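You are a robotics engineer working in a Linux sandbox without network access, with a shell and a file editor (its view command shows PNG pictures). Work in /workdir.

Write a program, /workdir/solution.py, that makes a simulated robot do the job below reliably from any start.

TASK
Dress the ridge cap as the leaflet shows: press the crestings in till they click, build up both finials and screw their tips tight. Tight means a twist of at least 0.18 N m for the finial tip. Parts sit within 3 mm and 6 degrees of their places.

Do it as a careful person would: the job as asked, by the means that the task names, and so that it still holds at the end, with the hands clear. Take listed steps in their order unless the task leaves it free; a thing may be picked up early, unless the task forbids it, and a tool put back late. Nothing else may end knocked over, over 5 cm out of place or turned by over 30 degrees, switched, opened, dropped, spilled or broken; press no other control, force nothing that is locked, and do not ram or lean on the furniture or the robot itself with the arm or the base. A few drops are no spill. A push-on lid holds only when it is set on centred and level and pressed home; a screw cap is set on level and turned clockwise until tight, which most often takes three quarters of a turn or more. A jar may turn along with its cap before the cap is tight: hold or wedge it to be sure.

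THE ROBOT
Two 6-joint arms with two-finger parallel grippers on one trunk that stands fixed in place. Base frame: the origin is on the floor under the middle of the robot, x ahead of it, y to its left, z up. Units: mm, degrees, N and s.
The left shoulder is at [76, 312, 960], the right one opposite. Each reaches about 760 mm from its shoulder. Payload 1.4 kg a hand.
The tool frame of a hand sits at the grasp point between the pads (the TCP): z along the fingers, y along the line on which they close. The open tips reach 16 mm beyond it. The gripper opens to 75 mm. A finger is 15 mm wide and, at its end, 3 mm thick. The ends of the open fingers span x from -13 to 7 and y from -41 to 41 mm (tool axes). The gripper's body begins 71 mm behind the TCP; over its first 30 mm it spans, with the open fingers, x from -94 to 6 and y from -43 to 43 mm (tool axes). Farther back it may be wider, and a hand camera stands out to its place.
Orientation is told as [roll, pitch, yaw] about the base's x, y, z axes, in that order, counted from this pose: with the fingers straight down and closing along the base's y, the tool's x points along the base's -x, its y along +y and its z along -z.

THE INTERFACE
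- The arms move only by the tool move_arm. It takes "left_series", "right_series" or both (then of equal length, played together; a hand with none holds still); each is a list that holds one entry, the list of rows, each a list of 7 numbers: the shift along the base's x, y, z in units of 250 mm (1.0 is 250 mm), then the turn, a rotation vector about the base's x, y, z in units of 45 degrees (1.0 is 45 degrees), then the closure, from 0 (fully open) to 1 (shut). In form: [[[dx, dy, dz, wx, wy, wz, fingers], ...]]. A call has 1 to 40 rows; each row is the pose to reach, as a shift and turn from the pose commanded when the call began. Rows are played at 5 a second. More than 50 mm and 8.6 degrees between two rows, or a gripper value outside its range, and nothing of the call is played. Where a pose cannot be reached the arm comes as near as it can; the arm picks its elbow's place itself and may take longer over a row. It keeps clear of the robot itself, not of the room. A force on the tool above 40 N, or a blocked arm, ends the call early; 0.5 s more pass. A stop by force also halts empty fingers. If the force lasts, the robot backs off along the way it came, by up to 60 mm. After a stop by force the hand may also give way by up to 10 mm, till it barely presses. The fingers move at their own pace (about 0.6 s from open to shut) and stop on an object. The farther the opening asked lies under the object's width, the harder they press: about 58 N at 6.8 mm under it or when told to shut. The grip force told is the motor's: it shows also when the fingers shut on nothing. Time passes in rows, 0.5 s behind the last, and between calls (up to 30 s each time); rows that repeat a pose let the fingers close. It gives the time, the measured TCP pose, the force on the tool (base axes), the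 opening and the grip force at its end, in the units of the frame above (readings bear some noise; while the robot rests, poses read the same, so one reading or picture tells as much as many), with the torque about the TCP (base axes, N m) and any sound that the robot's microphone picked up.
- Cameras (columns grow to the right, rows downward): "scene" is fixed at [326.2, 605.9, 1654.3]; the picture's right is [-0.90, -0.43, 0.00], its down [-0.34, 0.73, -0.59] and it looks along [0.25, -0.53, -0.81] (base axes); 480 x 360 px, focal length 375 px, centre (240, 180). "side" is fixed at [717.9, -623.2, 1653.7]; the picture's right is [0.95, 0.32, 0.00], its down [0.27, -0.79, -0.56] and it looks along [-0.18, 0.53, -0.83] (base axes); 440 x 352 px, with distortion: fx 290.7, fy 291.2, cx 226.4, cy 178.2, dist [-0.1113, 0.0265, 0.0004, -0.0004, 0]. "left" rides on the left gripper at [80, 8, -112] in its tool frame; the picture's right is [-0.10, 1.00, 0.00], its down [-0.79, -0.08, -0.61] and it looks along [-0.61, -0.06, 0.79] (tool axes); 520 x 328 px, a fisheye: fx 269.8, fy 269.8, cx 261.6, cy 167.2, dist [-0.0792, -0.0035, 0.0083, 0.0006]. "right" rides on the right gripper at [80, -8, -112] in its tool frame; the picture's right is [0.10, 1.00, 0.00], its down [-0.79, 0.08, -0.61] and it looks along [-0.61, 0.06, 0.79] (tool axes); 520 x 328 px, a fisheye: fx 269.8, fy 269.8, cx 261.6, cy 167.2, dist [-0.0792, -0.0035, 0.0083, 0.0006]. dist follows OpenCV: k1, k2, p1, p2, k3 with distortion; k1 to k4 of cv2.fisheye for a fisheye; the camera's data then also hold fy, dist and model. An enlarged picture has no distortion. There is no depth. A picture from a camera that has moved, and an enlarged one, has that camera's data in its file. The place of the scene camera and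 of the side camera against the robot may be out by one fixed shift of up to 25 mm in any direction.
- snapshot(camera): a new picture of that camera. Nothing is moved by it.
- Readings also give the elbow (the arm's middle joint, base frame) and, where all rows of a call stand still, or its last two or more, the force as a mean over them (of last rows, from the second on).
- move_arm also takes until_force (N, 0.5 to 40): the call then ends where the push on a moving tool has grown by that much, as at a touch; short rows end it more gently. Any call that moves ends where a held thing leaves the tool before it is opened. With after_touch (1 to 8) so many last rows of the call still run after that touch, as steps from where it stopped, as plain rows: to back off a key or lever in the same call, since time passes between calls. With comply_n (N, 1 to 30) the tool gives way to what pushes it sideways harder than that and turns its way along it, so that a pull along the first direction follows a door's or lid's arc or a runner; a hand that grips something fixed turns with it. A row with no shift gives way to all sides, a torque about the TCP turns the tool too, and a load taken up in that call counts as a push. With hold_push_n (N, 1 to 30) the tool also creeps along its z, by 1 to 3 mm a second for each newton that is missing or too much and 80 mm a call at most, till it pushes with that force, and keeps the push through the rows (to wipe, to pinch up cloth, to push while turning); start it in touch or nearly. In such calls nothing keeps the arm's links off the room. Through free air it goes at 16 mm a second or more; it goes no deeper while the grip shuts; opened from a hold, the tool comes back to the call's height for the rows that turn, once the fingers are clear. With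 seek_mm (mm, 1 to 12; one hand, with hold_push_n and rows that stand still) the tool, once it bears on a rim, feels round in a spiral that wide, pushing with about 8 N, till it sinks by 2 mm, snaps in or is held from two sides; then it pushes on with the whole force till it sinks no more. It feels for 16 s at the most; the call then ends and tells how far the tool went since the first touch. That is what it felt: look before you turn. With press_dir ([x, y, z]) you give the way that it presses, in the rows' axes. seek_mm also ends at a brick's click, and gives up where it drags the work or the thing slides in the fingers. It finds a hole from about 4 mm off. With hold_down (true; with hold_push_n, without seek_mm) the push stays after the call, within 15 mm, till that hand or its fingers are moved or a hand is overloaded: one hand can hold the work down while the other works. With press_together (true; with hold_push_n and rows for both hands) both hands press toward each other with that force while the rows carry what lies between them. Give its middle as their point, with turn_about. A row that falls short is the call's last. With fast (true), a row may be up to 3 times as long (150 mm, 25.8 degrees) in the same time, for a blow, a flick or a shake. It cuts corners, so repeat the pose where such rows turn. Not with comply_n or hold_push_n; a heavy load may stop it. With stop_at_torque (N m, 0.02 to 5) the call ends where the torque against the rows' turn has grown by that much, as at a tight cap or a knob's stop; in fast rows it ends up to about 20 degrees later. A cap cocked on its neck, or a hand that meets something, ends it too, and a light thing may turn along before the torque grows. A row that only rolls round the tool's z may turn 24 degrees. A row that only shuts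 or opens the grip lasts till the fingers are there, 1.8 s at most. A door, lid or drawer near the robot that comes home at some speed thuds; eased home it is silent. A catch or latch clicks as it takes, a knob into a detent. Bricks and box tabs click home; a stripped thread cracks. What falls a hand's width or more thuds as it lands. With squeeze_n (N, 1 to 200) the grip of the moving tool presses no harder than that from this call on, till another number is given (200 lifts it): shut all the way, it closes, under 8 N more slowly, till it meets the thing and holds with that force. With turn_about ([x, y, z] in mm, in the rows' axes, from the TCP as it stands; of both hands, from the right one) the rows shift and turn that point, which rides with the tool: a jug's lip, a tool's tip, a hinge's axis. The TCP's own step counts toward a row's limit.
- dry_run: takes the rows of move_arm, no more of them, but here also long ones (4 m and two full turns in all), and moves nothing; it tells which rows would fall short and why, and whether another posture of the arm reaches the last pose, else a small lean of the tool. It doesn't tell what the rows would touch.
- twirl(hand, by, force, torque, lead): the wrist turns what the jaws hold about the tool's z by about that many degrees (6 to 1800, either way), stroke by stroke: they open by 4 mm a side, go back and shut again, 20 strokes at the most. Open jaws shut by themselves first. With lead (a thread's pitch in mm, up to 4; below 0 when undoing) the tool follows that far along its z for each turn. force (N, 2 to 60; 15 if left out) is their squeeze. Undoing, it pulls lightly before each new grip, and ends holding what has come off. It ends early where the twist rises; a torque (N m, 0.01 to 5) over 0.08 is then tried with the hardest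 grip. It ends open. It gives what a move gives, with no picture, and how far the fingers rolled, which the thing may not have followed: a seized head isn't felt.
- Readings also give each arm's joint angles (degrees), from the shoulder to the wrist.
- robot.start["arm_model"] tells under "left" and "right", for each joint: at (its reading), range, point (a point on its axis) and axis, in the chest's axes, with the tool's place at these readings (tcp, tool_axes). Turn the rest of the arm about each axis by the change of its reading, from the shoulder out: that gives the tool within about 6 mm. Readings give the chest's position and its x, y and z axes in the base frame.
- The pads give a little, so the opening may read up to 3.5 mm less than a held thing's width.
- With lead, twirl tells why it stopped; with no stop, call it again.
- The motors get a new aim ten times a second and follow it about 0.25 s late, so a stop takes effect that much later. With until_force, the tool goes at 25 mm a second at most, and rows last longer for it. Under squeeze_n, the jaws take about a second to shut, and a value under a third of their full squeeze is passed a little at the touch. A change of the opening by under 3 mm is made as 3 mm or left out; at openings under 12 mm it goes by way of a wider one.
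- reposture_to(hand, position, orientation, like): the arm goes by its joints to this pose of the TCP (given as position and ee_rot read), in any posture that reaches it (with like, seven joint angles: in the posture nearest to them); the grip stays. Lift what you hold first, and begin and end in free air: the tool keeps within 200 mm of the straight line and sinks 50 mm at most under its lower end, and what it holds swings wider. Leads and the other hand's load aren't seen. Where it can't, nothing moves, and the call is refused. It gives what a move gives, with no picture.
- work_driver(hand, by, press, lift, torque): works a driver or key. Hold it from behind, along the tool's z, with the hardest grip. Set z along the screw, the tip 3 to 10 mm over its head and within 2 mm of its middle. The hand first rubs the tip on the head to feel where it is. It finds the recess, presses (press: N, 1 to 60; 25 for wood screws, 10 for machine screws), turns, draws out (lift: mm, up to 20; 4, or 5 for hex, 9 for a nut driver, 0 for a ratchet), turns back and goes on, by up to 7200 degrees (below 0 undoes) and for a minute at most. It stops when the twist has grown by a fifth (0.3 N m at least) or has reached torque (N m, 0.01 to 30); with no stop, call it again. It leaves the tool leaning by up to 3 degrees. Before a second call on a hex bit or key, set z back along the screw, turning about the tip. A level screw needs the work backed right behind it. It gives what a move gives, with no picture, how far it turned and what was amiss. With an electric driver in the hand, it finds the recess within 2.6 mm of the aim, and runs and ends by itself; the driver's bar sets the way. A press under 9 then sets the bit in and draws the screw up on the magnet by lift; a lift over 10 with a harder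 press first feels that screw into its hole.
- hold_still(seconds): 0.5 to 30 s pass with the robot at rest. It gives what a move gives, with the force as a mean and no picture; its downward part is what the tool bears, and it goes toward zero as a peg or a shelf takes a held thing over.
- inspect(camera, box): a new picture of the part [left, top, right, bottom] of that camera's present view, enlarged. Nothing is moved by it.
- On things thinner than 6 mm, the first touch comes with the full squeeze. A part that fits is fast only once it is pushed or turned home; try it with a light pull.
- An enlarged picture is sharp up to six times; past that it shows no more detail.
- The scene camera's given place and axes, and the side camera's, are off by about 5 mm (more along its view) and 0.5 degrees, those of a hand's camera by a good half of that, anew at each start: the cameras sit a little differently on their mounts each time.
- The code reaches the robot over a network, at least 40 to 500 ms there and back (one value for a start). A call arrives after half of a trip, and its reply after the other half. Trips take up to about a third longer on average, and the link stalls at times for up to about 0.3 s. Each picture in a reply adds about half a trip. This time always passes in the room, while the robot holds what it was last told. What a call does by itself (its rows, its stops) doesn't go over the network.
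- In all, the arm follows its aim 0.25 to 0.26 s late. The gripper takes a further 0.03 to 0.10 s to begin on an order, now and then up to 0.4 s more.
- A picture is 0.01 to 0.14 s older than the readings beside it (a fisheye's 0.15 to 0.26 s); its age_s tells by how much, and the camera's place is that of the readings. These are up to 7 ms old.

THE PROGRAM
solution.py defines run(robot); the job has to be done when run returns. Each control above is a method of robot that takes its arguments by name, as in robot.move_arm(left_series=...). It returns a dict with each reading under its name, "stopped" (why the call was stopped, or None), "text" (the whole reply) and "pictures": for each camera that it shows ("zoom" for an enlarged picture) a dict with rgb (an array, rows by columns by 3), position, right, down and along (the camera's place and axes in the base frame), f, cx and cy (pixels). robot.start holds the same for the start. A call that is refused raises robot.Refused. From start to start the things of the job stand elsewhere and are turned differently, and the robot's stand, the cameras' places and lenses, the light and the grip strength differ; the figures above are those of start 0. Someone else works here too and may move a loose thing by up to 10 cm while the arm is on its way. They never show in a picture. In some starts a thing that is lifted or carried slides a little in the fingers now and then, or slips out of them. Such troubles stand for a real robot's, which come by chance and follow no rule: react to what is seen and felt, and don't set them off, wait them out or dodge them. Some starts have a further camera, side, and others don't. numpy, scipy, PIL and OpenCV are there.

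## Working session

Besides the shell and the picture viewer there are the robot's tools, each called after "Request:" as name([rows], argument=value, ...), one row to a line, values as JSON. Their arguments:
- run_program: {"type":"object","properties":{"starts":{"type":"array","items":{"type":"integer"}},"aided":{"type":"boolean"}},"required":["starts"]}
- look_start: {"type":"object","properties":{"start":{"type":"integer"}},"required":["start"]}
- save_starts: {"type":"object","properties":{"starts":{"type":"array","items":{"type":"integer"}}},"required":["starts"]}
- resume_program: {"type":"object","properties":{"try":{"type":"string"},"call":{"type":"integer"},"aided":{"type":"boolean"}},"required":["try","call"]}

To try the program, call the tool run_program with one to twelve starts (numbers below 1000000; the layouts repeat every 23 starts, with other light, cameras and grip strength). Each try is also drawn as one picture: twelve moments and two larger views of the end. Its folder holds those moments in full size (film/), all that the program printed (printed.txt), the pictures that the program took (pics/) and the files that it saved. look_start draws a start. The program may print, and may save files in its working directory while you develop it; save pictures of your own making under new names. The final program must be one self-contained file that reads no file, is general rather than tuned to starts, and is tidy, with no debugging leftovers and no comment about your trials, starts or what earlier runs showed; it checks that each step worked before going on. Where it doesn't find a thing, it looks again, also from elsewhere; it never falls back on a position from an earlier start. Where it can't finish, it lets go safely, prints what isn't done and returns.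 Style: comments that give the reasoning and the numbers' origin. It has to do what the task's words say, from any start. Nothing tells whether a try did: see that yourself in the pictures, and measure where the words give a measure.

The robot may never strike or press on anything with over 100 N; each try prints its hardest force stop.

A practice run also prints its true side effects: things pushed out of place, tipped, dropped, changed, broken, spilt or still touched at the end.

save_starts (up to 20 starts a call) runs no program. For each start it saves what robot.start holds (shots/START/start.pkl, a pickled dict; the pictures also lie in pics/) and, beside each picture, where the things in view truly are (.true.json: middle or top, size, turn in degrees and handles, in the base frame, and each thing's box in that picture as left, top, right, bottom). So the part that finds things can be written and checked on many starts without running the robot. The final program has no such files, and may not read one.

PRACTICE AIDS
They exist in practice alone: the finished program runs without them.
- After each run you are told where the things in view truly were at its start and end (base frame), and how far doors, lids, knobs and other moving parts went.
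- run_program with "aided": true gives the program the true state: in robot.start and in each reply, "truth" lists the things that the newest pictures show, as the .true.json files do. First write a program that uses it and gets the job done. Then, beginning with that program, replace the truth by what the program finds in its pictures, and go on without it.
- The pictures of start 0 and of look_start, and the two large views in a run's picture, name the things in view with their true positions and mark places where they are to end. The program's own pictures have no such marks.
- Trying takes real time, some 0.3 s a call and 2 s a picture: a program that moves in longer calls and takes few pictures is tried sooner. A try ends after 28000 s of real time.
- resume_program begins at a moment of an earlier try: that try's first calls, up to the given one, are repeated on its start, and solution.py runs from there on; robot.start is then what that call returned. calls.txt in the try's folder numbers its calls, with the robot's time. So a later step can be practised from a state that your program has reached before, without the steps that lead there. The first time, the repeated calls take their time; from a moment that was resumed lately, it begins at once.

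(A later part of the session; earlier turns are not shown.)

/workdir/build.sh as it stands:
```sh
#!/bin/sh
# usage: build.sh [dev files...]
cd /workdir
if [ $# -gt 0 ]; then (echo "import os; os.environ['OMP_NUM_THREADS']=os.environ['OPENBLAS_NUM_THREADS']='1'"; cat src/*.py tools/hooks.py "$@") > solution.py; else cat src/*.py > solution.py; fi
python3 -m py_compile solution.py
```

```bash
cd /workdir; ./build.sh tools/x1.py; cat src/00_head.py src/10_geometry.py src/20_shapes.py src/30_pictures.py
```

```text
"""Dresses the ridge cap as its leaflet shows."""

from collections import namedtuple
from contextlib import suppress
from itertools import combinations, product, takewhile

import cv2
import numpy as np
from scipy.spatial import ConvexHull
from scipy.spatial.transform import Rotation

# ---------------------------------------------------------------- geometry

UP = np.array([0.0, 0.0, 1.0])


def unit(v):
    v = np.asarray(v, float)
    return v / (np.linalg.norm(v, axis=-1, keepdims=True) + 1e-12)


def turn(degrees):
    """The rotation matrix of a rotation vector given in degrees."""
    return cv2.Rodrigues(np.radians(np.asarray(degrees, float)))[0]


def turn_of(R):
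    """The rotation vector, in degrees, of a rotation matrix."""
    return Rotation.from_matrix(R[:3, :3]).as_rotvec(degrees=True)


def pose(place=(0, 0, 0), R=np.eye(3)):
    T = np.eye(4)
    T[:3, :3], T[:3, 3] = R, place
    return T


def inverse(T):
    return pose(-T[:3, :3].T @ T[:3, 3], T[:3, :3].T)


def apply(T, points):
    return np.asarray(points, float) @ T[:3, :3].T + T[:3, 3]


def standing(x, y, z, yaw=0.0):
    return pose((x, y, z), turn((0, 0, yaw)))


def raised(T, height):
    return pose((0, 0, height)) @ T


def nudge(six):
    """A small motion (three shifts in mm, three turns in degrees) as a pose."""
    return pose(six[:3], turn(six[3:]))


def twist_rates(T):
    """Turns a small motion of the frame T into one about the origin, in the outer axes."""
    R = T[:3, :3]
    return np.block([[R, np.radians(np.cross(T[:3, 3], R.T)).T], [np.zeros((3, 3)), R]])


def between(A, B, share):
    """The pose that lies that share of the straight way from A to B."""
    return pose(A[:3, 3] + share * (B[:3, 3] - A[:3, 3]),
                turn(share * turn_of(B @ inverse(A))) @ A[:3, :3])


def wrap(angle, period=360.0):
    return (angle + period / 2) % period - period / 2


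def heading(v):
    return np.degrees(np.arctan2(v[1], v[0]))


def upright(T):
    return standing(*T[:3, 3], heading(T[:3, 0]))


def angle_between(a, b):
    return np.degrees(np.arccos(np.clip(unit(a) @ unit(b), -1, 1)))


def hand_axes(lean, bearing):
    """Tool axes with the fingers leaning out from straight down toward a bearing."""
    return turn((0, 0, bearing)) @ turn((0, -lean, 0)) @ np.diag([-1.0, 1.0, -1.0])


# A piece is a closed mesh: (corners, triangles).

def loft(rings):
    """Joins rings of equally many corners, counter-clockwise and from the bottom up."""
    rings = np.array(rings, float)
    m, n = rings.shape[:2]
    this = np.arange(m * n).reshape(m, n)
    next_ = np.roll(this, -1, 1)
    triangles = [np.stack([this[:-1], next_[:-1], next_[1:]], -1).reshape(-1, 3),
                 np.stack([this[:-1], next_[1:], this[1:]], -1).reshape(-1, 3),
                 np.c_[np.full(n, m * n), next_[0], this[0]],
                 np.c_[np.full(n, m * n + 1), this[-1], next_[-1]]]
    corners = np.vstack([rings.reshape(-1, 3), rings[0].mean(0), rings[-1].mean(0)])
    return corners, np.vstack(triangles)


def lathe(profile, sides=32):
    """A turned piece from its (radius, height) profile."""
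    a = np.arange(sides) * 2 * np.pi / sides
    return loft([np.c_[r * np.cos(a), r * np.sin(a), np.full(sides, z)] for r, z in profile])


def plate(outline, thickness):
    """A flat piece in the x-z plane from its counter-clockwise outline."""
    return loft([[(x, y, z) for x, z in outline] for y in (thickness / 2, -thickness / 2)])


def block(*levels):
    """A piece from rectangles (x from, x to, y from, y to, z), from the bottom up."""
    return loft([[(x0, y0, z), (x1, y0, z), (x1, y1, z), (x0, y1, z)]
                 for x0, x1, y0, y1, z in levels])


def band(left, right, thickness):
    """A flat strip in the x-z plane between its left and its right border."""
    half = thickness / 2
    return loft([[(a, -half, b), (c, -half, d), (c, half, d), (a, half, b)]
                 for (a, b), (c, d) in zip(left, right)])


def hoop(x, z, inner, outer, thickness, sides=24):
    """A flat ring in the x-z plane."""
    half = thickness / 2
    corners, triangles = lathe([(inner, -half), (outer, -half), (outer, half), (inner, half),
                                (inner, -half)], sides)
    corners = corners[:4 * sides]
    return (np.c_[corners[:, 0] + x, -corners[:, 2], corners[:, 1] + z],
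            triangles[:-2 * sides] % (4 * sides))


def moved(piece, T):
    return apply(T, piece[0]), piece[1]


class Shape:
    """Pieces joined into one mesh that knows its edges.

    tone, for all pieces or for each, is 1 for one that is mostly brighter than what lies behind
    it, -1 for a dark one and 0 for a grey one.
    """

    def __init__(self, pieces, tone=1):
        first = np.cumsum([0] + [len(corners) for corners, _ in pieces])
        self.corners = np.vstack([corners for corners, _ in pieces])
        self.triangles = np.vstack([tri + k for (_, tri), k in zip(pieces, first)])
        t = self.corners[self.triangles]
        self.normals = unit(np.cross(t[:, 1] - t[:, 0], t[:, 2] - t[:, 0]))
        sides = np.stack([self.triangles, np.roll(self.triangles, -1, 1)], -1).reshape(-1, 2)
        sides = np.sort(sides, 1)
        order = np.lexsort(sides.T)
        self.edges = sides[order[::2]]
        self.faces_at = (order // 3).reshape(-1, 2)
        self.tone = np.repeat(np.broadcast_to(tone, len(pieces)), np.diff(first))[self.edges[:, 0]]
        # Flatter folds than this give no step in the shading that could be measured.
        self.creased = self.normals[self.faces_at].prod(1).sum(1) < np.cos(np.radians(28))
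        self.middle = (self.corners.min(0) + self.corners.max(0)) / 2
        self.radius = np.linalg.norm(self.corners - self.middle, axis=1).max()

    def cloud(self, spacing=4.0):
        """Points all over the surface, about that far apart."""
        points = []
        for a, b, c in self.corners[self.triangles]:
            n = 1 + int(max(np.linalg.norm([a - b, b - c, c - a], axis=1)) / spacing)
            i, j = np.tril_indices(n + 1)
            points.append(a + np.outer(i, b - a) / n + np.outer(j, c - b) / n)
        points = np.vstack(points)
        return points[np.unique(points // spacing, axis=0, return_index=True)[1]]

    def facing(self, T):
        """Which triangles face a camera in whose frame the shape stands at T."""
        to_eye = inverse(T)[:3, 3] - self.corners[self.triangles[:, 0]]
        return (to_eye * self.normals).sum(1) > 0

# ---------------------------------------------------------------- the kit and the hand
# Lengths in mm, measured from enlarged pictures. A part's origin is the middle of the face that
# it stands on.

TABLE = 740.0        # only a first guess: each arm's height over the table is measured
RACK_TOP = 20.0      # heights over the table ...
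RIDGE_TOP = 49.3
PLATE_TOP = 7.0      # ... of the plate that carries the rods
ROD_TOP = 177.6
ROD_X = 177.8        # along the ridge from its middle
SLOT_PITCH = 50.0
THREAD = 7.0         # how far over its seat a tip rests on the end of its rod
PITCH = 1.25         # of that thread
TENON = 14.0         # how far a cresting reaches below its foot

HEIGHT = dict(hood=54, washer=8, pedestal=36, globe=44, collar=12, tip=79, lily=80, clover=62,
              ring=43)
CRESTINGS = ("lily", "clover", "ring")                                 # from the middle outward
FINIAL = ("hood", "washer", "pedestal", "globe", "collar", "tip")      # from the bottom up


def on_work_area(points, margin=0):
    """Whether points lie over the part of the mat that the arms can reach."""
    return (np.abs(points[..., :2] - (675, 0)) < np.array([275, 680]) - margin).all(-1)


def bored(profile, mouth=7.1):
    """A turned part with the countersunk mouth of its bore on top."""
    top = profile[-1][1]
    return lathe(profile + [(mouth, top), (4.5, top - mouth + 4.4), (4.5, top - mouth + 2)])


def hood_pieces():
    """Half a cone with a straight flat end; +x points to the round side."""
    def level(r, z):
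        round_side = [(r * np.cos(a), r * np.sin(a), z) for a in np.radians(np.linspace(-90, 90, 17))]
        return round_side + [(-25.1, r, z), (-25.1, -r, z)]
    return [loft([level(54.9, 0), level(54.9, 5.4), level(15.6, 40.7)]),
            bored([(16.8, 39.7), (16.8, 54)], 4.8)]


def cresting_pieces(kind):
    def mirrored(half):
        return plate(half + [(-x, z) for x, z in half[::-1]], 5.7)
    pieces = [block((-24, 24, -7, 7, 0), (-24, 24, -7, 7, 6.5))]
    if kind == "ring":
        return pieces + [hoop(0, 24.2, 11.5, 18.5, 5.0)]
    pieces += [mirrored([(12, 6), (4.7, 14.2)]), mirrored([(4.7, 13), (4.7, 30)])]
    if kind == "clover":
        return pieces + [hoop(x, z, 4.9, 11, 5.7) for x, z in ((12, 33.2), (-12, 33.2), (0, 51.2))]
    curl = band([(3.5, 33), (9.5, 46.3), (15.5, 49), (21.5, 46), (23.3, 39.2), (20.8, 33.5)],
                [(8, 33), (12.7, 41.5), (15.2, 43), (16.7, 42.5), (17.8, 38.7), (16.3, 35)], 5.0)
    return pieces + [block((-11, 11, -3.7, 3.7, 27.4), (-11, 11, -3.7, 3.7, 32.8)),
                     mirrored([(3.1, 32.3), (9.1, 44.6), (10.9, 54.9), (8.9, 65.8), (3.1, 80)]),
                     curl, moved(curl, standing(0, 0, 0, 180))]


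def ridge_pieces():
    """The ridge cap along x, with its base plate, its two rods and the mouths of its slots."""
    half_round = [(178 + 53.8 * np.cos(a), 53.8 * np.sin(a))
                  for a in np.radians(np.linspace(-90, 90, 17))]
    base = half_round + [(-x, -y) for x, y in half_round]
    pieces = [loft([[(x, y, z) for x, y in base] for z in (0, PLATE_TOP)]),
              block(*[(-151.8, 151.8, -w, w, z) for w, z in ((55.1, 7), (55.1, 13.6), (17.9, RIDGE_TOP))])]
    rod = lathe([(3.7, 6), (3.7, 166.7), (3.3, 166.9), (3.3, 174.3), (1.9, ROD_TOP)], 16)
    pieces += [moved(rod, standing(x, 0, 0)) for x in (-ROD_X, ROD_X)]
    for x in (np.arange(6) - 2.5) * SLOT_PITCH:
        pieces.append(block(*[(x - 15.3, x + 15.3, -4.3, 4.3, RIDGE_TOP + z) for z in (-1, 0.01)]))
    return pieces


PIECES = {kind: cresting_pieces(kind) for kind in CRESTINGS}
PIECES.update(
    hood=hood_pieces(),
    washer=[bored([(16.2, 0), (17.1, 0.9), (17.1, 7.1), (16.2, 8)])],
    pedestal=[bored([(24.1, 0), (24.1, 9), (15.8, 15), (12.1, 19.1), (10.5, 29.1), (13.2, 31.8), (13.7, 36)])],
    globe=[bored([(24.1 * np.cos(a), 22 + 24.1 * np.sin(a))
                  for a in np.linspace(-1, 1, 15) * np.arcsin(22 / 24.1)])],
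    collar=[bored([(14.2, 0), (17.1, 2.6), (17.1, 8.7), (14.2, 12)])],
    tip=[lathe([(14.1, 0), (14.1, 14.9), (8.6, 19.9), (11.9, 30.4), (3.6, 70.2), (4.7, 73.2), (4.7, 76.9),
                (3.4, 79)])])
SHAPES = {kind: Shape(pieces, tone=-1 if kind == "washer" else 1) for kind, pieces in PIECES.items()}
SHAPES["ridge"] = Shape(ridge_pieces(), tone=[0, 1, 0, 0] + 6 * [-1])
# The four bars on the table between which the ridge lies.
CLEATS = Shape([moved(block(*[(-length, length, near, near + 15, z) for z in (0, top)]), standing(0, 0, 0, yaw))
                for length, near, top, first in ((90, 55.6, 12, 0), (35, 232.5, 7, 90)) for yaw in (first, first + 180)])

# In the hand a cresting also shows its tenon, and the fingers' shade can make any part look dark.
TENON_PIECE = block((-12.5, 12.5, -2.5, 2.5, -TENON), (-15, 15, -3.9, 3.9, -10), (-15, 15, -3.9, 3.9, 1))
LIFTED = {kind: Shape(pieces + [TENON_PIECE] * (kind in CRESTINGS), tone=0) for kind, pieces in PIECES.items()}

# A finger's cross-sections in the tool's frame, from its root to its end:
# z, x of the upper and the lower edge, y of the pad, y of the back at the lower and the upper edge.
FINGER = np.array([(-66, -84.0, 5.2, 2.7, 28.6, 16), (-47, -50.5, 6.8, 2.2, 22.1, 11),
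                   (-28, -39.1, 6.9, 1.2, 14.0, 7), (-12, -29.1, 6.6, 0.9, 7.6, 5),
                   (1, -17.4, 6.4, 0.1, 5.4, 3.5), (8, -11.2, 6.6, 0.1, 4.1, 3),
                   (15.5, -4.5, 6.3, 0.1, 2.9, 2)])


def finger_shape(side, margin=0.0):
    rings = np.array([[(upper - margin, pad - margin, z), (lower + margin, pad - margin, z),
                       (lower + margin, back + margin, z), (upper - margin, thin + margin, z)]
                      for z, upper, lower, pad, back, thin in FINGER])
    rings[-1, :, 2] += margin
    return Shape([loft(rings if side > 0 else rings[:, ::-1] * (1, -1, 1))], tone=-1)


PAD = np.array([1.0, 0.0, 9.0])      # the middle of the fingertips' pads, in the tool's frame
FINGERS = {side: finger_shape(side) for side in (1, -1)}
# As screens the fingers are taken a little larger, so that their edges aren't taken for a part's.
FINGER_SCREENS = {side: finger_shape(side, 0.8) for side in (1, -1)}
PALM = Shape([block((-94, 8, -62, 62, -101), (-94, 8, -62, 62, -62))])

# ---------------------------------------------------------------- pictures

class View:
    """One picture with its lens, and the edges in it."""

    def __init__(self, picture):
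        self.rgb = picture["rgb"]
        self.size = np.array(self.rgb.shape[1::-1])
        U, _, V = np.linalg.svd(np.column_stack([picture[k] for k in ("right", "down", "along")]))
        self.told_pose = pose(picture["position"], U @ V)
        self.focal = np.array([picture["f"], picture.get("fy", picture["f"])])
        self.centre = np.array([picture["cx"], picture["cy"]]) - 0.5
        self.fisheye = None
        if picture.get("model") == "fisheye":
            self.fisheye = np.r_[picture["dist"][::-1], 1.0]
        # The root evens out the contrast of edges in light and in shade.
        self.image = cv2.GaussianBlur(np.sqrt(self.rgb.astype(np.float32) * 255), (0, 0), 0.8)
        self._edge_maps = {}

    def pixels(self, points):
        """Where points of the camera's frame show in the picture."""
        across, depth = points[..., :2], points[..., 2:]
        if self.fisheye is None:
            return across / np.maximum(depth, 1e-3) * self.focal + self.centre
        r = np.linalg.norm(across, axis=-1, keepdims=True) + 1e-9
        angle = np.arctan2(r, depth)
        bent = angle * np.polyval(self.fisheye, np.minimum(angle, 1.4) ** 2)
        return across * bent / r * self.focal + self.centre

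    def rays(self, pixels):
        """The directions, in the camera's frame, in which pixels of the fisheye look."""
        m = (np.asarray(pixels, float) - self.centre) / self.focal
        angle = bent = np.linalg.norm(m, axis=-1, keepdims=True)
        for _ in range(8):
            angle = bent / np.polyval(self.fisheye, np.minimum(angle, 1.4) ** 2)
        return np.concatenate([unit(m) * np.sin(angle), np.cos(angle)], -1)

    def shows(self, points, margin=3):
        at = self.pixels(points)
        # The fisheye's picture turns black some 60 degrees off its axis.
        return ((at > margin) & (at < self.size - 1 - margin)).all(-1) & (unit(points)[..., 2] > 0.5)

    def edge_offsets(self, at, normals, sign, reach):
        """How far along its normal each point has its likeliest edge, and that edge's strength.

        sign is 1 where the picture should get darker along the normal, -1 brighter, 0 either.
        """
        steps = np.arange(-reach - 2, reach + 2.1)
        along = normals[:, ::-1] * (-1, 1)
        profile = 0
        for aside in (-2, 0, 2):
            P = ((at + aside * along)[:, None] + steps[:, None] * normals[:, None]).astype(np.float32)
            profile += cv2.remap(self.image, P[..., 0], P[..., 1], cv2.INTER_LINEAR,
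                                 borderMode=cv2.BORDER_REPLICATE) / 3
        slope = (profile[:, 2:] - profile[:, :-2]) / 2
        strength = np.sqrt((slope ** 2).mean(2))
        before, here, after = strength[:, :-2], strength[:, 1:-1], strength[:, 2:]
        steps = steps[2:-2]
        peak = np.where((here >= before) & (here > after), here, 0)
        merit = peak / (peak + 2.5) * np.exp(-0.5 * (steps / (0.7 * reach)) ** 2)
        merit *= np.where(slope[:, 1:-1, 2] * sign[:, None] > 0, 0.5, 1)
        best = np.arange(len(at)), merit.argmax(1)
        curve = np.minimum(before[best] - 2 * here[best] + after[best], -1e-6)
        offset = steps[best[1]] + np.clip(0.5 * (before[best] - after[best]) / curve, -0.5, 0.5)
        return offset, peak[best]

    def edge_maps(self, shrink):
        """How much of an edge there is near each pixel of the picture shrunk by that factor.

        Maps 0 to 15 are for the ways in which it may get brighter, 16 to 23 for edges of either
        sign. The mean over all ways is taken off, so that clutter earns nothing.
        """
        if shrink not in self._edge_maps:
            small = cv2.resize(self.image, None, fx=1 / shrink, fy=1 / shrink,
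                               interpolation=cv2.INTER_AREA).min(2)
            gx, gy = cv2.Sobel(small, cv2.CV_32F, 1, 0) / 8, cv2.Sobel(small, cv2.CV_32F, 0, 1) / 8
            size = np.hypot(gx, gy) + 1e-3
            maps = []
            for a in np.arange(16, dtype=np.float32) * np.float32(np.pi / 8):
                m = size / (size + 4) * np.maximum((gx * np.cos(a) + gy * np.sin(a)) / size, 0) ** 6
                maps.append(cv2.GaussianBlur(cv2.dilate(m, np.ones((3, 3))), (0, 0), 1))
            maps = np.array(maps)
            opposite = np.roll(maps, 8, 0)
            maps = np.concatenate([np.maximum(maps, 0.5 * opposite),
                                   0.7 * np.maximum(maps, opposite)[:8]]) - maps.mean(0)
            maps[:, [0, -1]] = maps[:, :, [0, -1]] = 0
            self._edge_maps[shrink] = maps
        return self._edge_maps[shrink]


def hidden(points, solids):
    """Which points of the camera's frame lie behind any of the solids (shape, pose)."""
    result = np.zeros(len(points), bool)
    distance = np.linalg.norm(points, axis=1)
    rays = points / distance[:, None]
    for shape, T in solids:
        middle = apply(T, shape.middle)
        near = np.nonzero(~result & (np.linalg.norm(np.cross(rays, middle), axis=1) < shape.radius))[0]
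        if len(near):
            t = apply(T, shape.corners)[shape.triangles[shape.facing(T)]]
            walls = np.cross(t, np.roll(t, -1, 1))
            a, b, c = (rays[near] @ walls[:, k].T for k in range(3))
            i, j = np.nonzero((a <= 0) & (b <= 0) & (c <= 0))
            depth = (walls[j, 0] * t[j, 2]).sum(1) / (a[i, j] + b[i, j] + c[i, j] - 1e-12)
            result[near[i[(depth > 0) & (depth < distance[near[i]] - 0.6)]]] = True
    return result


Contour = namedtuple("Contour", "own points at normals rim sign")


def contour(view, shape, T, others=(), most=300):
    """Points on the outline and the creases of a shape, as far as the view should show them.

    They come in the shape's own frame, in the camera's and in pixels, with outward normals.
    """
    front = shape.facing(T)[shape.faces_at]
    rim = front[:, 0] != front[:, 1]
    edges = np.nonzero(rim | (shape.creased & front[:, 0]))[0]
    A, B = (apply(T, shape.corners[shape.edges[edges, k]]) for k in (0, 1))
    length = np.linalg.norm(unit(A) - unit(B), axis=1) * view.focal[0]
    ends = np.cumsum(length)
    stations = np.arange(2, ends[-1], 4.0)
    i = np.searchsorted(ends, stations)
    points = B[i] + (A - B)[i] * ((ends[i] - stations) / length[i])[:, None]
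    keep = np.nonzero(view.shows(points))[0]
    keep = keep[::1 + len(keep) // (2 * most)]
    keep = keep[~hidden(points[keep], [*others, (shape, T)])]
    i, points = i[keep], points[keep]
    at = view.pixels(points)
    normals = unit(view.pixels(points + 0.01 * unit(B - A)[i]) - at)[:, ::-1] * (1, -1)
    outward = shape.normals[shape.faces_at[edges[i]]].sum(1) @ T[:3, :3].T
    flip = (normals * (view.pixels(points + 0.01 * outward) - at)).sum(1) < 0
    normals[flip] *= -1
    return Contour(apply(inverse(T), points), points, at, normals, rim[edges[i]],
                   (rim * shape.tone)[edges[i]])
```

```bash
cd /workdir; cat src/40_belief.py src/50_arm.py
```

```text
# ---------------------------------------------------------------- what is believed

class Belief:
    """One Gaussian over all that is known only roughly: the arms' errors and the things' poses.

    Every picture ties the arm that took it to the things in it, so each sharpens the other.
    """

    def __init__(self):
        self.mean, self.cov = np.zeros(0), np.zeros((0, 0))

    def add(self, sigma, mean=0.0):
        slot = np.arange(len(sigma)) + len(self.mean)
        self.mean, self.cov = np.pad(self.mean, (0, len(slot))), np.pad(self.cov, (0, len(slot)))
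        self.reset(slot, sigma, mean)
        return slot

    def reset(self, slot, sigma, mean=0.0):
        self.mean[slot] = mean
        self.cov[slot], self.cov[:, slot] = 0, 0
        self.loosen(slot, sigma)

    def loosen(self, slot, sigma):
        self.cov[slot, slot] += np.square(sigma)

    def fade(self, slot, sigma, kept):
        """Lets errors that wander within sigma keep only that share of their value."""
        self.mean[slot] *= kept
        self.cov[slot] *= np.reshape(kept, (-1, 1))
        self.cov[:, slot] *= kept
        self.loosen(slot, sigma * np.sqrt(1 - np.square(kept)))


class Thing:
    """A part or the ridge. Its pose is kept in the room's frame, or in that of the hand that holds
    it, or in that of the ridge once it is fitted to it."""

    def __init__(self, belief):
        self.belief, self.slot = belief, belief.add(np.ones(6))
        self.kind, self.guess, self.holder, self.fitted_to = None, np.eye(4), None, None
        self.credit = 0.0        # the share of its outline that was last proved; 1 once it is fitted

    @property
    def shape(self):
        return (LIFTED if self.holder else SHAPES)[self.kind]

    @property
    def loose(self):
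        return not self.holder and not self.fitted_to and self.kind != "ridge"

    def put(self, T, shift, rise, tilt, yaw, holder=None, fitted_to=None):
        """Starts afresh from that pose, with these doubts (mm and degrees)."""
        self.guess, self.holder, self.fitted_to = T, holder, fitted_to
        self.belief.reset(self.slot, self.doubts(shift, rise, tilt, yaw))

    def doubts(self, shift, rise, tilt, yaw):
        turned = self.kind in FINIAL[1:]
        return np.array([shift, shift, rise, tilt, tilt, 0.01 if turned else yaw])

    def may_slide(self, shift, swing):
        """Allows for a slide between the pads and a swing about them; the jaws prevent the rest."""
        rates = twist_rates(inverse(self.guess) @ pose(PAD))
        rates *= (shift, 0.1 * shift, shift, 0.3 * swing, swing, 0.3 * swing)
        self.belief.cov[np.ix_(self.slot, self.slot)] += rates @ rates.T

    def at(self, mean=None):
        """The pose in the room or, while it is held, in the hand."""
        T = self.guess @ nudge((self.belief.mean if mean is None else mean)[self.slot])
        return self.fitted_to.at(mean) @ T if self.fitted_to else T

    def in_room(self):
        return self.holder.tool() @ self.at() if self.holder else self.at()

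    def spot(self, margin=12):
        """Its middle in the room, and how far round that a picture of it should reach."""
        return apply(self.in_room(), self.shape.middle), self.shape.radius + margin

# ---------------------------------------------------------------- an arm

JOINTS = [0, 1, 3, 4, 5, 6]      # the third of the seven readings belongs to no joint
OPEN = 75.0

# Measured on the arms: how many degrees the aim must lead a joint before friction lets it move,
# and how many N m each further degree puts on it.
FRICTION_LEAD = np.array([0.42, 1.6, 0.95, 1.1, 0.8, 0.8])
STIFFNESS = np.array([1.35, 1.35, 1.35, 0.18, 0.18, 0.18])
# How far a joint's reading may be off, in degrees: the hand is said to lie 2 to 6 degrees off.
OFFSET = np.array([1, 1, 1, 2.5, 2.5, 2.5])
# What is left of a joint's error, in degrees, once its offset, sag and play are accounted for.
WANDER = np.array([0.12, 0.12, 0.15, 0.2, 0.2, 0.2])
# How far a joint may come to rest off its goal, and how far it turns to take up its play.
JITTER = np.array([0.1, 0.25, 0.3, 0.35, 0.16, 0.14])
BACKLASH = 0.3
SWAY = np.full(3, 0.5)           # the same for the trunk, in mm


class Arm:
    """Moves one arm by its joints, against their friction, and knows where the hand truly is.

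    Joint angles are always those that the motors read. Poses are true ones in the room.
    """

    def __init__(self, robot, name, belief):
        self.robot, self.name, self.belief = robot, name, belief
        self.side = 1 if name == "left" else -1
        start = robot.start
        model = start["arm_model"][name]
        chest = pose(start["chest position"], np.transpose(start["chest axes"]))
        self.zero = np.array(model["at"])[JOINTS]
        self.limits = np.array(model["range"])[JOINTS].T
        self.points = apply(chest, model["point"])[JOINTS]
        self.axes = unit(np.array(model["axis"])[JOINTS] @ chest[:3, :3].T)
        tool_axes = Rotation.from_matrix(np.transpose(model["tool_axes"])).as_matrix()
        self.zero_pose = chest @ pose(model["tcp"], tool_axes)

        self.offset = belief.add(OFFSET)
        # Degrees per N m of weight, and degrees by which a link trails its motor.
        self.sag = belief.add([0.01, 0.1, 0.1, 0.3, 0.3, 0.01], [0, 0, 0, 0.4, 0.3, 0])
        self.play = belief.add([0.04, 0.03, 0.03, 0.06, 0.08, 0.08], [-0.1, 0, 0, -0.08, -0.15, -0.13])
        self.wander = belief.add(WANDER)
        self.base = belief.add([2, 2, 6])                               # mm
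        self.sway = belief.add(SWAY)
        self.mount = belief.add([3, 3, 3, 0.3, 0.3, 0.3])               # the camera on the hand

        self.q, self.way, self.sounds = self.zero, np.zeros(6), ""
        self.note(start)
        self.told_mount = inverse(self.told_pose(start)) @ View(start["pictures"][name]).told_pose
        self.aim, self.aim_known, self.other = self.q, False, None
        self.lead, self.droop = FRICTION_LEAD, np.zeros(6)
        self.closure, self.held, self.gripped, self.unseen = 0.0, None, OPEN, np.zeros(6)

    # ------------------------------------------------------------ kinematics

    def chain(self, q):
        """The tool's pose, and each joint's point and axis, of a faultless arm."""
        R, t = np.eye(3), np.zeros(3)
        points, axes = np.empty((6, 3)), np.empty((6, 3))
        for j in range(6):
            points[j], axes[j] = R @ self.points[j] + t, R @ self.axes[j]
            R = R @ turn(self.axes[j] * (q[j] - self.zero[j]))
            t = points[j] - R @ self.points[j]
        return pose(t, R) @ self.zero_pose, points, axes

    def rates(self, q):
        """The tool's pose, and its shift (mm) and turn (degrees) per degree of each joint."""
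        T, points, axes = self.chain(q)
        return T, np.vstack([np.radians(np.cross(axes, T[:3, 3] - points)).T, axes.T])

    def solve(self, goal, q):
        """The faultless arm's angles for a pose, from q on, and by how many mm they miss it."""
        weight = np.array([1, 1, 1, 3, 3, 3])      # a degree counts as 3 mm
        for _ in range(40):
            T, J = self.rates(q)
            miss = weight * np.r_[goal[:3, 3] - T[:3, 3], turn_of(goal @ inverse(T))]
            if np.linalg.norm(miss) < 0.02:
                break
            J = J * weight[:, None]
            step = np.linalg.solve(J.T @ J + 0.003 * np.eye(6), J.T @ miss)
            q, before = np.clip(q + step * min(1, 20 / np.abs(step).max()), *self.limits), q
            if np.abs(q - before).max() < 0.001:
                break
        return q, np.linalg.norm(miss)

    def weight_torques(self, q):
        """Roughly what the arm's own weight puts on each joint, in N m."""
        T, points, axes = self.chain(q)
        places, newtons = np.vstack([points[2:], apply(T, (-40, 0, -90))]), [12, 9, 4, 4, 7]
        return np.array([sum(w * np.cross(p - points[j], -UP) @ axes[j] for w, p in
                             list(zip(newtons, places))[max(j - 1, 0):]) for j in range(6)]) / 1000

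    def errors(self, torques, mean):
        return (mean[self.offset] + mean[self.sag] * torques + mean[self.play] * self.way
                + mean[self.wander])

    def true_chain(self, q, mean, torques=None):
        torques = self.weight_torques(q) if torques is None else torques
        T, points, axes = self.chain(q + self.errors(torques, mean))
        shift = mean[self.base] + mean[self.sway]
        return pose(shift) @ T, points + shift, axes

    def tool(self, q=None):
        """Where the hand truly is, or would be at these readings."""
        return self.true_chain(self.q if q is None else q, self.belief.mean)[0]

    def joints_for(self, goal, near=None):
        """The readings at which the hand truly has that pose, and how far they miss it."""
        mean = self.belief.mean
        true, miss = self.solve(pose(-mean[self.base] - mean[self.sway]) @ goal,
                                self.q if near is None else near)
        return true - self.errors(self.weight_torques(true - mean[self.offset]), mean), miss

    def beyond_reach(self, T):
        """A quick test that spares solving for most of the poses that are too far away."""
        wrist = self.points[5] + self.axes[5] * (self.axes[5] @ (self.points[4] - self.points[5]))
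        links = np.linalg.norm(np.diff([*self.points[1:4], wrist], axis=0), axis=1).sum()
        return np.linalg.norm(apply(T @ inverse(self.zero_pose), wrist) - self.points[1]) > links + 20

    def room_in_joints(self, q):
        """Degrees to the nearest joint limit."""
        return min((q - self.limits[0]).min(), (self.limits[1] - q).min())

    # ------------------------------------------------------------ readings

    def told_pose(self, reply):
        R = Rotation.from_euler("xyz", reply[self.name + "_ee_rot"], degrees=True).as_matrix()
        return pose(reply[self.name + "_position"], R @ hand_axes(0, 0))

    def note(self, reply):
        self.reply = reply
        self.width = reply[self.name + "_grip_width"]
        self.twist = reply[self.name + "_ft_torque"][2]
        self.sounds += reply.get("heard", "")
        self.note_pose(self.told_pose(reply), np.array(reply[self.name + "_joint angles"])[JOINTS])

    def holding(self):
        """Whether the shut fingers still have their part between them, and not just its rod."""
        return self.width > self.gripped / 3

    def note_pose(self, told, near):
        # The pose is told in finer steps than the angles are, so they are taken from it.
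        self.q = self.solve(told, near)[0]

    # ------------------------------------------------------------ moving

    def send(self, aims, closures, **options):
        """Plays joint aims, with rows put in where a step is longer than a row may be."""
        if not self.aim_known:
            self.sync()
        aims = np.clip(aims, self.limits[0] + 0.5, self.limits[1] - 0.5)
        poses, grips = [self.chain(self.aim)[0]], [self.closure]
        stride = 3 if options.get("fast") else 1
        for aim, closure in zip(aims, closures):
            A, B = poses[-1], self.chain(aim)[0]
            n = 1 + int(max(np.linalg.norm(B[:3, 3] - A[:3, 3]) / 48,
                            np.linalg.norm(turn_of(B @ inverse(A))) / 8.3) / stride)
            poses += [between(A, B, k / n) for k in range(1, n + 1)]
            grips += [closure] * n
        before = self.q
        for first in range(0, len(poses) - 1, 40):
            A = poses[first]
            rows = [[*(B[:3, 3] - A[:3, 3]) / 250, *turn_of(B @ inverse(A)) / 45, grip]
                    for B, grip in list(zip(poses, grips))[first + 1:first + 41]]
            reply = self.robot.move_arm(**{self.name + "_series": [np.array(rows).tolist()]}, **options)
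            self.note(reply)
            done = not reply["stopped"] and not any("out of reach" in key for key in reply)
            if not done:
                break
        self.aim, self.closure = aims[-1], closures[-1]
        self.unseen += np.abs(self.q - before)
        if not done:
            # The robot then aims both arms at poses that it measured at some untold moment.
            self.aim, self.aim_known, self.other.aim_known = self.q, False, False
        return done

    def sync(self):
        """Makes the robot's aim known: rows only ever tell it how to change."""
        self.aim = self.q
        try:
            self.note(self.robot.reposture_to(
                hand=self.name, position=list(self.reply[self.name + "_position"]),
                orientation=list(self.reply[self.name + "_ee_rot"]),
                like=list(self.reply[self.name + "_joint angles"])))
            self.aim_known = True
        except self.robot.Refused:
            pass      # as at the very edge of its reach; the next move tries again

    def follow(self, path, width=None, free=True, push=None, **options):
        """Takes the joints through a list of angles, each aim led on by what friction holds back.

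        A joint that is to stand still gets no lead, so its friction holds it. With push the aims
        are set off by what the joints need to put that force on the tool. In free air the leads
        are learnt from where the joints come to rest.
        """
        before = at = self.q
        aims, way = [], np.zeros(6)
        for q in path:
            moves = np.abs(q - at) > 0.04
            way, at = np.where(moves, np.sign(q - at), way), np.where(moves, q, at)
            aims.append(q + self.droop + way * self.lead)
            if push is not None:
                aims[-1] = aims[-1] + self.yield_under(push, q)
        closure = self.closure if width is None else 1 - np.clip(width / OPEN, 0, 1)
        done = self.send(aims + aims[-1:], [closure] * (len(aims) + 1), **options)
        for step in np.diff([before, *(path if len(path) > 1 else [self.q])], axis=0):
            self.way = np.clip(self.way + 2 * step / BACKLASH, -1, 1)
        if done and free:
            short = np.clip(way * (path[-1] - self.q), -1, 1)
            # A joint that didn't move at all may need much more than it fell short by.
            short += 0.2 * FRICTION_LEAD * (way != 0) * (np.abs(self.q - before) < 0.06)
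            self.droop = np.clip(self.droop + 0.2 * way * short, -FRICTION_LEAD, FRICTION_LEAD)
            self.lead = np.clip(self.lead + 0.3 * short, 0.6 * FRICTION_LEAD, 1.6 * FRICTION_LEAD)
        return done

    def rest(self):
        """Takes the lead off the aims, so that the joints stop creeping, and waits a little:
        a picture shows the room as it was a quarter of a second before."""
        if not self.aim_known or np.abs(self.aim - self.q - self.droop).max() > 0.3:
            self.send([self.q + self.droop] * 2, [self.closure] * 2)

    def off_by(self, goal, point, tolerance):
        """How a point of the hand misses its place at the goal, in shares of the tolerances
        (three shifts, three turns), and how each joint changes that."""
        T = self.tool()
        J = self.rates(self.q)[1]
        J[:3] += np.radians(np.cross(J[3:].T, T[:3, :3] @ point)).T
        miss = np.r_[apply(goal, point) - apply(T, point), turn_of(goal @ inverse(T))]
        return miss / tolerance, J / np.reshape(tolerance, (6, 1))

    def settle(self, goal, point, tolerance, tries=10):
        """Nudges the joints till the readings put a point of the hand at its place.

        Every joint that is moved comes to rest a little off, so only those are moved that gain
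        more than that. Returns the largest miss, as a share of its tolerance.
        """
        least = np.inf
        for _ in range(tries):
            miss, J = self.off_by(goal, point, tolerance)
            # A miss that grows that much means that the hand bears on something.
            if not 1 < np.abs(miss).max() < least + 8:
                break
            least = min(least, np.abs(miss).max())
            choices = []
            for joints in (list(c) for n in range(1, 7) for c in combinations(range(6), n)):
                step, A = np.zeros(6), J[:, joints]
                step[joints] = np.linalg.solve(A.T @ A + 0.05 * np.eye(len(joints)), A.T @ miss)
                risk = 0.2 * np.square(A * JITTER[joints]).sum() + 0.05 * step @ step
                choices.append((np.square(miss - J @ step).sum() + risk, step))
            self.follow([self.q + min(choices, key=lambda choice: choice[0])[1]])
        return np.abs(self.off_by(goal, point, tolerance)[0]).max()

    def yield_under(self, force, q):
        """By how many degrees the joints' aims must lie ahead for the tool to put out that force."""
        return np.degrees(self.rates(q)[1][:3].T @ force) / 1000 / STIFFNESS

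    def line(self, goals, step=25.0):
        """Joint angles along straight lines through the poses, at about step mm a row."""
        path, A = [self.q], self.tool()
        for B in goals:
            length = max(np.linalg.norm(B[:3, 3] - A[:3, 3]), 5 * np.linalg.norm(turn_of(B @ inverse(A))))
            n = 1 + int(length / step)
            for k in range(1, n + 1):
                path.append(self.joints_for(between(A, B, k / n), path[-1])[0])
            A = B
        return path[1:]

    def go(self, *goals, step=25.0, **options):
        return self.follow(self.line(goals, step), **options)

    def grip(self, width, **options):
        """Sets the fingers and waits for them, with the arm's aim as it is."""
        self.send([self.aim] * 2, [1 - np.clip(width / OPEN, 0, 1)] * 2, **options)
```

```bash
cd /workdir; cat src/60_eyes.py src/65_room.py
```

```text
# ---------------------------------------------------------------- seeing

def pixel_rates(view, outline):
    """How the outline's pixels move with a small motion in the camera's frame: points x 2 x 6."""
    shifts = np.stack([view.pixels(outline.points + 0.01 * e) - outline.at for e in np.eye(3)], -1) / 0.01
    return np.concatenate([shifts, np.radians(np.cross(outline.points[:, None], shifts))], -1)


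class Look:
    """The pictures that one hand takes from one pose, and what follows from them."""

    def __init__(self, arm, things):
        self.arm, self.belief, self.things = arm, arm.belief, things
        arm.rest()
        self.wide = View(arm.robot.snapshot(camera=arm.name)["pictures"][arm.name])
        self.views = [self.wide]
        arm.note_pose(self.wide.told_pose @ inverse(arm.told_mount), arm.q)
        self.torques = arm.weight_torques(arm.q)
        # Any move takes up the joints' play anew, and a long one changes all of their wander.
        kept = np.exp(-0.15 * (arm.unseen > 0.05) - arm.unseen.max() / 25)
        self.belief.fade(arm.wander, WANDER, kept)
        self.belief.fade(arm.sway, SWAY, np.full(3, kept.min()))
        arm.unseen = np.zeros(6)
        self.quality, self.seen, self.proof = {}, {}, {}

    def camera(self, mean=None):
        mean = self.belief.mean if mean is None else mean
        tool = self.arm.true_chain(self.arm.q, mean, self.torques)[0]
        return tool @ self.arm.told_mount @ nudge(mean[self.arm.mount])

    def layout(self, mean):
        """For each thing and finger: its shape, its pose in the camera's frame, and how that
        pose moves with the belief. Also the solids of the hand that screen them."""
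        arm = self.arm
        tool, points, axes = arm.true_chain(arm.q, mean, self.torques)
        hand = inverse(arm.told_mount @ nudge(mean[arm.mount]))
        room = hand @ inverse(tool)
        on_hand = np.zeros((6, len(mean)))
        on_hand[:, arm.mount] = -np.eye(6)
        axes = axes @ room[:3, :3].T
        joints = -np.vstack([np.radians(np.cross(apply(room, points), axes)).T, axes.T])
        in_room = on_hand.copy()
        for slot, factor in ((arm.offset, 1), (arm.wander, 1), (arm.sag, self.torques), (arm.play, arm.way)):
            in_room[:, slot] = joints * factor
        in_room[:3, arm.base] = in_room[:3, arm.sway] = -room[:3, :3]

        items = {}
        for thing in self.things:
            if thing.holder in (None, arm):
                frame, rates = (hand, on_hand.copy()) if thing.holder else (room, in_room.copy())
                T = frame @ thing.at(mean)
                for mover in filter(None, (thing, thing.fitted_to)):
                    M = frame @ mover.at(mean)
                    rates[:, mover.slot] = twist_rates(M @ pose(R=turn(-mean[mover.slot[3:]])))
                items[thing] = thing.shape, T, rates
        screens = {"palm": (PALM, hand)}
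        for side in (1, -1):
            T = hand @ pose((0, side * arm.width / 2, 0))
            items[side], screens[side] = (FINGERS[side], T, on_hand), (FINGER_SCREENS[side], T)
        screens.update({key: item[:2] for key, item in items.items() if key not in screens})
        screens.update({"cleats": (CLEATS, items[thing][1]) for thing in self.things if thing.kind == "ridge"})
        return items, screens

    def outlines(self, views, targets, mean, most=300):
        items, screens = self.layout(mean)
        for view in views:
            for target in targets:
                shape, T, rates = items[target]
                if view.shows(apply(T, shape.corners), -60).any():
                    others = [solid for key, solid in screens.items() if key != target]
                    outline = contour(view, shape, T, others, most)
                    if len(outline.at) >= 8:
                        yield view, target, outline, rates

    def enlarge(self, point, half):
        """Takes an enlarged picture of what lies within half mm of a point of the room."""
        point = apply(inverse(self.camera()), point)
        size = self.wide.size
        reach = np.clip(half * self.wide.focal[0] / np.linalg.norm(point), 44, size[1] / 2 - 1)
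        middle = np.clip(self.wide.pixels(point), reach, size - reach)
        box = np.r_[middle - reach, middle + reach].astype(int).tolist()
        self.views.append(View(self.arm.robot.inspect(camera=self.arm.name, box=box)["pictures"]["zoom"]))
        return self.views[-1]

    def search(self, view, targets, draws=3000, finest=1, boldness=1.0):
        """Searches all that the belief allows for the best match of the outlines with the edges.

        It breeds from the best of many random draws, on ever finer edge maps. Returns the belief's
        mean for the best match, and its score.
        """
        mean = self.belief.mean
        found = list(self.outlines([view], targets, mean, 100))
        if not found:
            return mean, 0.0
        thin = slice(None, None, 1 + sum(len(outline.at) for _, _, outline, _ in found) // 250)
        at, normals, sign = (np.concatenate([getattr(outline, field) for _, _, outline, _ in found])[thin]
                             for field in ("at", "normals", "sign"))
        root = np.linalg.cholesky(self.belief.cov) * boldness
        moves = np.concatenate([pixel_rates(view, outline) @ (rates @ root)
                                for _, _, outline, rates in found])[thin]
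        # Only the few mixes of unknowns that move the outlines most are searched.
        U, spread, mixes = np.linalg.svd(moves.reshape(2 * len(at), -1), full_matrices=False)
        moves, mixes = (U[:, :7] * spread[:7]).T.astype(np.float32), mixes[:7]
        spread = spread[:7] / np.sqrt(len(at))
        way = np.round(np.arctan2(normals[:, 1], normals[:, 0]) / (np.pi / 8)).astype(int)
        layer = np.where(sign == 0, 16 + way % 8, (way + 8 * (sign > 0)) % 16)

        random = np.random.default_rng(0)
        crowd = random.normal(size=(draws, len(spread)))
        shrink = max(finest, 2 ** int(np.log2(max(np.linalg.norm(spread) / 6, 1))))
        while shrink >= finest:
            maps = view.edge_maps(shrink)
            for _ in range(4):
                P = ((crowd.astype(np.float32) @ moves).reshape(len(crowd), -1, 2) + at + 0.5) / shrink
                P = np.clip(P.astype(np.int32), 0, np.array(maps.shape[:0:-1]) - 1)
                score = maps[layer, P[..., 1], P[..., 0]].mean(1) - 0.004 * (crowd ** 2).sum(1)
                best = crowd[np.argsort(-score)[:max(draws // 100, 15)]]
                scatter = 0.5 / np.hypot(spread / (1.5 * shrink), 2)
                young = np.repeat(best, 12, 0)
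                crowd = np.vstack([best, young + random.normal(size=young.shape) * scatter])
            shrink //= 2
        return mean + root @ (best[0] @ mixes), score.max()

    def refine(self, views, targets, mean, reaches=(6, 4, 3, 2)):
        """Draws the outlines onto the nearest edges, sought within ever fewer pixels.

        Returns the new mean and covariance. self.quality then tells for each target which share
        of its outline lies on an edge, and self.seen how many points that was judged by.
        """
        prior = np.linalg.inv(self.belief.cov)
        for reach in reaches:
            H, pull = prior.copy(), prior @ (self.belief.mean - mean)
            hits = dict.fromkeys(targets, 0.0)
            self.seen.update(hits)
            for view, target, outline, rates in self.outlines(views, targets, mean):
                # The shapes are right to about 0.15 mm and the edges to about half a pixel.
                grain = max(0.55, 0.15 * view.focal[0] / np.linalg.norm(outline.points, axis=1).mean())
                offset, strength = view.edge_offsets(outline.at, outline.normals, outline.sign,
                                                     round(reach * grain / 0.55))
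                sigma = grain * max(1, reach / 2)
                weight = np.clip((strength - 0.5) / 3, 0, 1) / (1 + (offset / sigma) ** 2) ** 2
                # Neighbouring points share their errors, so a long outline counts for few of them.
                weight *= min(0.5, 30 / len(offset)) / sigma ** 2
                J = (pixel_rates(view, outline) * outline.normals[..., None]).sum(1)
                H += rates.T @ (J.T * weight @ J) @ rates
                pull += rates.T @ (J.T @ (weight * offset))
                worth = np.where(outline.rim, 1, 0.4)
                hits[target] += worth @ ((np.abs(offset) < 2 * grain) & (strength > 1))
                self.seen[target] += worth.sum()
            cov = np.linalg.inv(H)
            mean = mean + cov @ pull
        self.quality = {target: hits[target] / max(self.seen[target], 1) for target in targets}
        return mean, (cov + cov.T) / 2

    def shake(self, views, thing, rounds=50):
        """Refines from many starts round the best fit so far, and returns the best one. Edges that
        run side by side can hold a single fit some degrees off."""
        random = np.random.default_rng(0)
        best, start = -1, self.belief.mean
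        for _ in range(rounds):
            result = self.refine(views, [thing], start)
            if self.quality[thing] > best:
                best, (mean, cov) = self.quality[thing], result
            rates = self.layout(mean)[0][thing][2]
            jolt = np.linalg.solve(np.linalg.cholesky(rates @ cov @ rates.T).T, random.normal(size=6))
            start = mean + cov @ rates.T @ jolt * 4 * 10 ** random.uniform()
        return mean

    def accept(self, views, targets, mean, reaches=(6, 4, 3, 2)):
        """Refines and believes. self.proof keeps each target's best quality in any picture."""
        self.belief.mean, self.belief.cov = self.refine(views, targets, mean, reaches)
        for target in targets:
            self.proof[target] = max(self.proof.get(target, 0), self.quality[target])

    def on_level(self, pixels, height):
        """The points at that height over the table which pixels of the wide picture show."""
        camera = self.camera()
        rays = self.wide.rays(pixels) @ camera[:3, :3].T
        return camera[:3, 3] + rays * (TABLE + height - camera[2, 3]) / np.minimum(rays[..., 2:], -0.05)

    def masks(self):
        """Which pixels of the wide picture are white, which dark, and which show the work area
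        with nothing known in front of it."""
        pixels = np.stack(np.meshgrid(*[np.arange(n) for n in self.wide.size]), -1)
        points = self.on_level(pixels, 0)
        free = on_work_area(points)
        points = apply(inverse(self.camera()), points)
        free &= self.wide.shows(points)
        screened = hidden(points[::2, ::2].reshape(-1, 3), self.layout(self.belief.mean)[1].values())
        screened = screened.reshape(free[::2, ::2].shape).astype(np.uint8)
        free &= cv2.resize(cv2.dilate(screened, np.ones((5, 5))), self.wide.size) == 0
        rgb = cv2.GaussianBlur(self.wide.rgb, (0, 0), 0.7).astype(float)
        # Most of the work area is bare mat. The parts are about twice or half as bright.
        mat = np.median(rgb[free], 0) if free.any() else np.full(3, 128)
        white = rgb.min(2) > 1.42 * mat.min()
        return white, rgb.max(2) < 0.62 * mat.max(), free

# ---------------------------------------------------------------- room to move

def planes_around(points):
    return np.unique(ConvexHull(points).equations.round(4), axis=0)


def gap_to(planes, points):
    """How near the points come to a convex solid; below zero they reach into it."""
    return (points @ planes[:, :3].T + planes[:, 3]).max(1).min(initial=1000)


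CLOUDS = {kind: shape.cloud() for kind, shape in SHAPES.items()}
CLOUDS["cleats"] = CLEATS.cloud(6)
# A cresting's share of its rack.
CLOUDS["rack"] = Shape([block((-40, 40, -18, 18, -RACK_TOP), (-40, 40, -18, 18, -1))]).cloud()

# The gripper's body as the robot's description gives it, the wider part behind it, and the stalk
# of the camera. The camera itself is taken for a ball; on the table it stops 16 to 19 mm up.
BODY = [np.array(list(product(*spans))) for spans in (
    ((-94, 6), (-43, 43), (-101, -71)), ((-94, 6), (-62, 62), (-240, -101)), ((0, 70), (-16, 16), (-122, -102)))]
BODY_PLANES = [planes_around(corners) for corners in BODY]
CAMERA_RADIUS = 19.0
FINGER_PLANES = [planes_around(FINGERS[1].corners[4 * a:4 * b]) for a, b in ((0, 3), (2, 4), (3, 7))]


def bounds_of(shape):
    """The planes of an upright twelve-sided prism round a shape."""
    normals = np.array([turn((0, 0, a))[0] for a in range(0, 360, 30)] + [UP, -UP])
    return np.c_[normals, -(shape.corners @ normals.T).max(0)]


BOUNDS = {kind: bounds_of(shape) for kind, shape in SHAPES.items()}


def gaps(arm, T, width, cloud):
    """How near the fingers, and the rest of the hand, come to a cloud of points.

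    The table counts for the rest of the hand only, since the fingertips are set to it on purpose.
    """
    camera = arm.told_mount[:3, 3]
    points = apply(inverse(T), cloud[np.square(cloud - T[:3, 3]).sum(1) < 260 ** 2])
    folded = points[np.square(points).sum(1) < 130 ** 2]
    folded[:, 1] = np.abs(folded[:, 1]) - width / 2
    to_camera = min(np.linalg.norm(points - camera, axis=1).min(initial=1000), apply(T, camera)[2] - TABLE)
    return (min(gap_to(planes, folded) for planes in FINGER_PLANES),
            min(to_camera - CAMERA_RADIUS, *(gap_to(planes, points) for planes in BODY_PLANES)))


def drawn_in(arm, T):
    """The pose, moved toward the shoulder as far as it takes to keep the elbow bent."""
    inward = unit((arm.points[0] - T[:3, 3]) * (1, 1, 0))
    for shift in range(0, 200, 10):
        q, miss = arm.joints_for(pose(shift * inward) @ T)
        if miss < 1 and q[2] > 35:
            return pose(shift * inward) @ T
    return T


def route(arm, goal, cloud):
    """Poses to the goal: up, across at the least height that is clear, and down."""
    start = arm.tool()
    for height in np.arange(min(start[2, 3], goal[2, 3]), 1080, 15):
        A, B = (T if T[2, 3] >= height else drawn_in(arm, raised(T, height - T[2, 3])) for T in (start, goal))
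        n = 2 + int(max(np.linalg.norm(B[:3, 3] - A[:3, 3]), 3 * np.linalg.norm(turn_of(B @ inverse(A)))) / 15)
        if all(clear_by(arm, between(A, B, share), cloud) > 18 for share in np.linspace(0, 1, n)[1:-1]):
            break
    return [A, B, goal]


def clear_by(arm, T, cloud):
    """The least gap round the hand and what it holds."""
    lowest = apply(T, FINGERS[1].corners)[:, 2].min()
    least = min(gaps(arm, T, arm.width if arm.held else OPEN, cloud))
    if arm.held:
        load = T @ arm.held.at()
        lowest = min(lowest, apply(load, arm.held.shape.corners)[:, 2].min())
        least = min(least, gap_to(BOUNDS[arm.held.kind], apply(inverse(load), cloud)))
    return min(least, lowest - TABLE)
```

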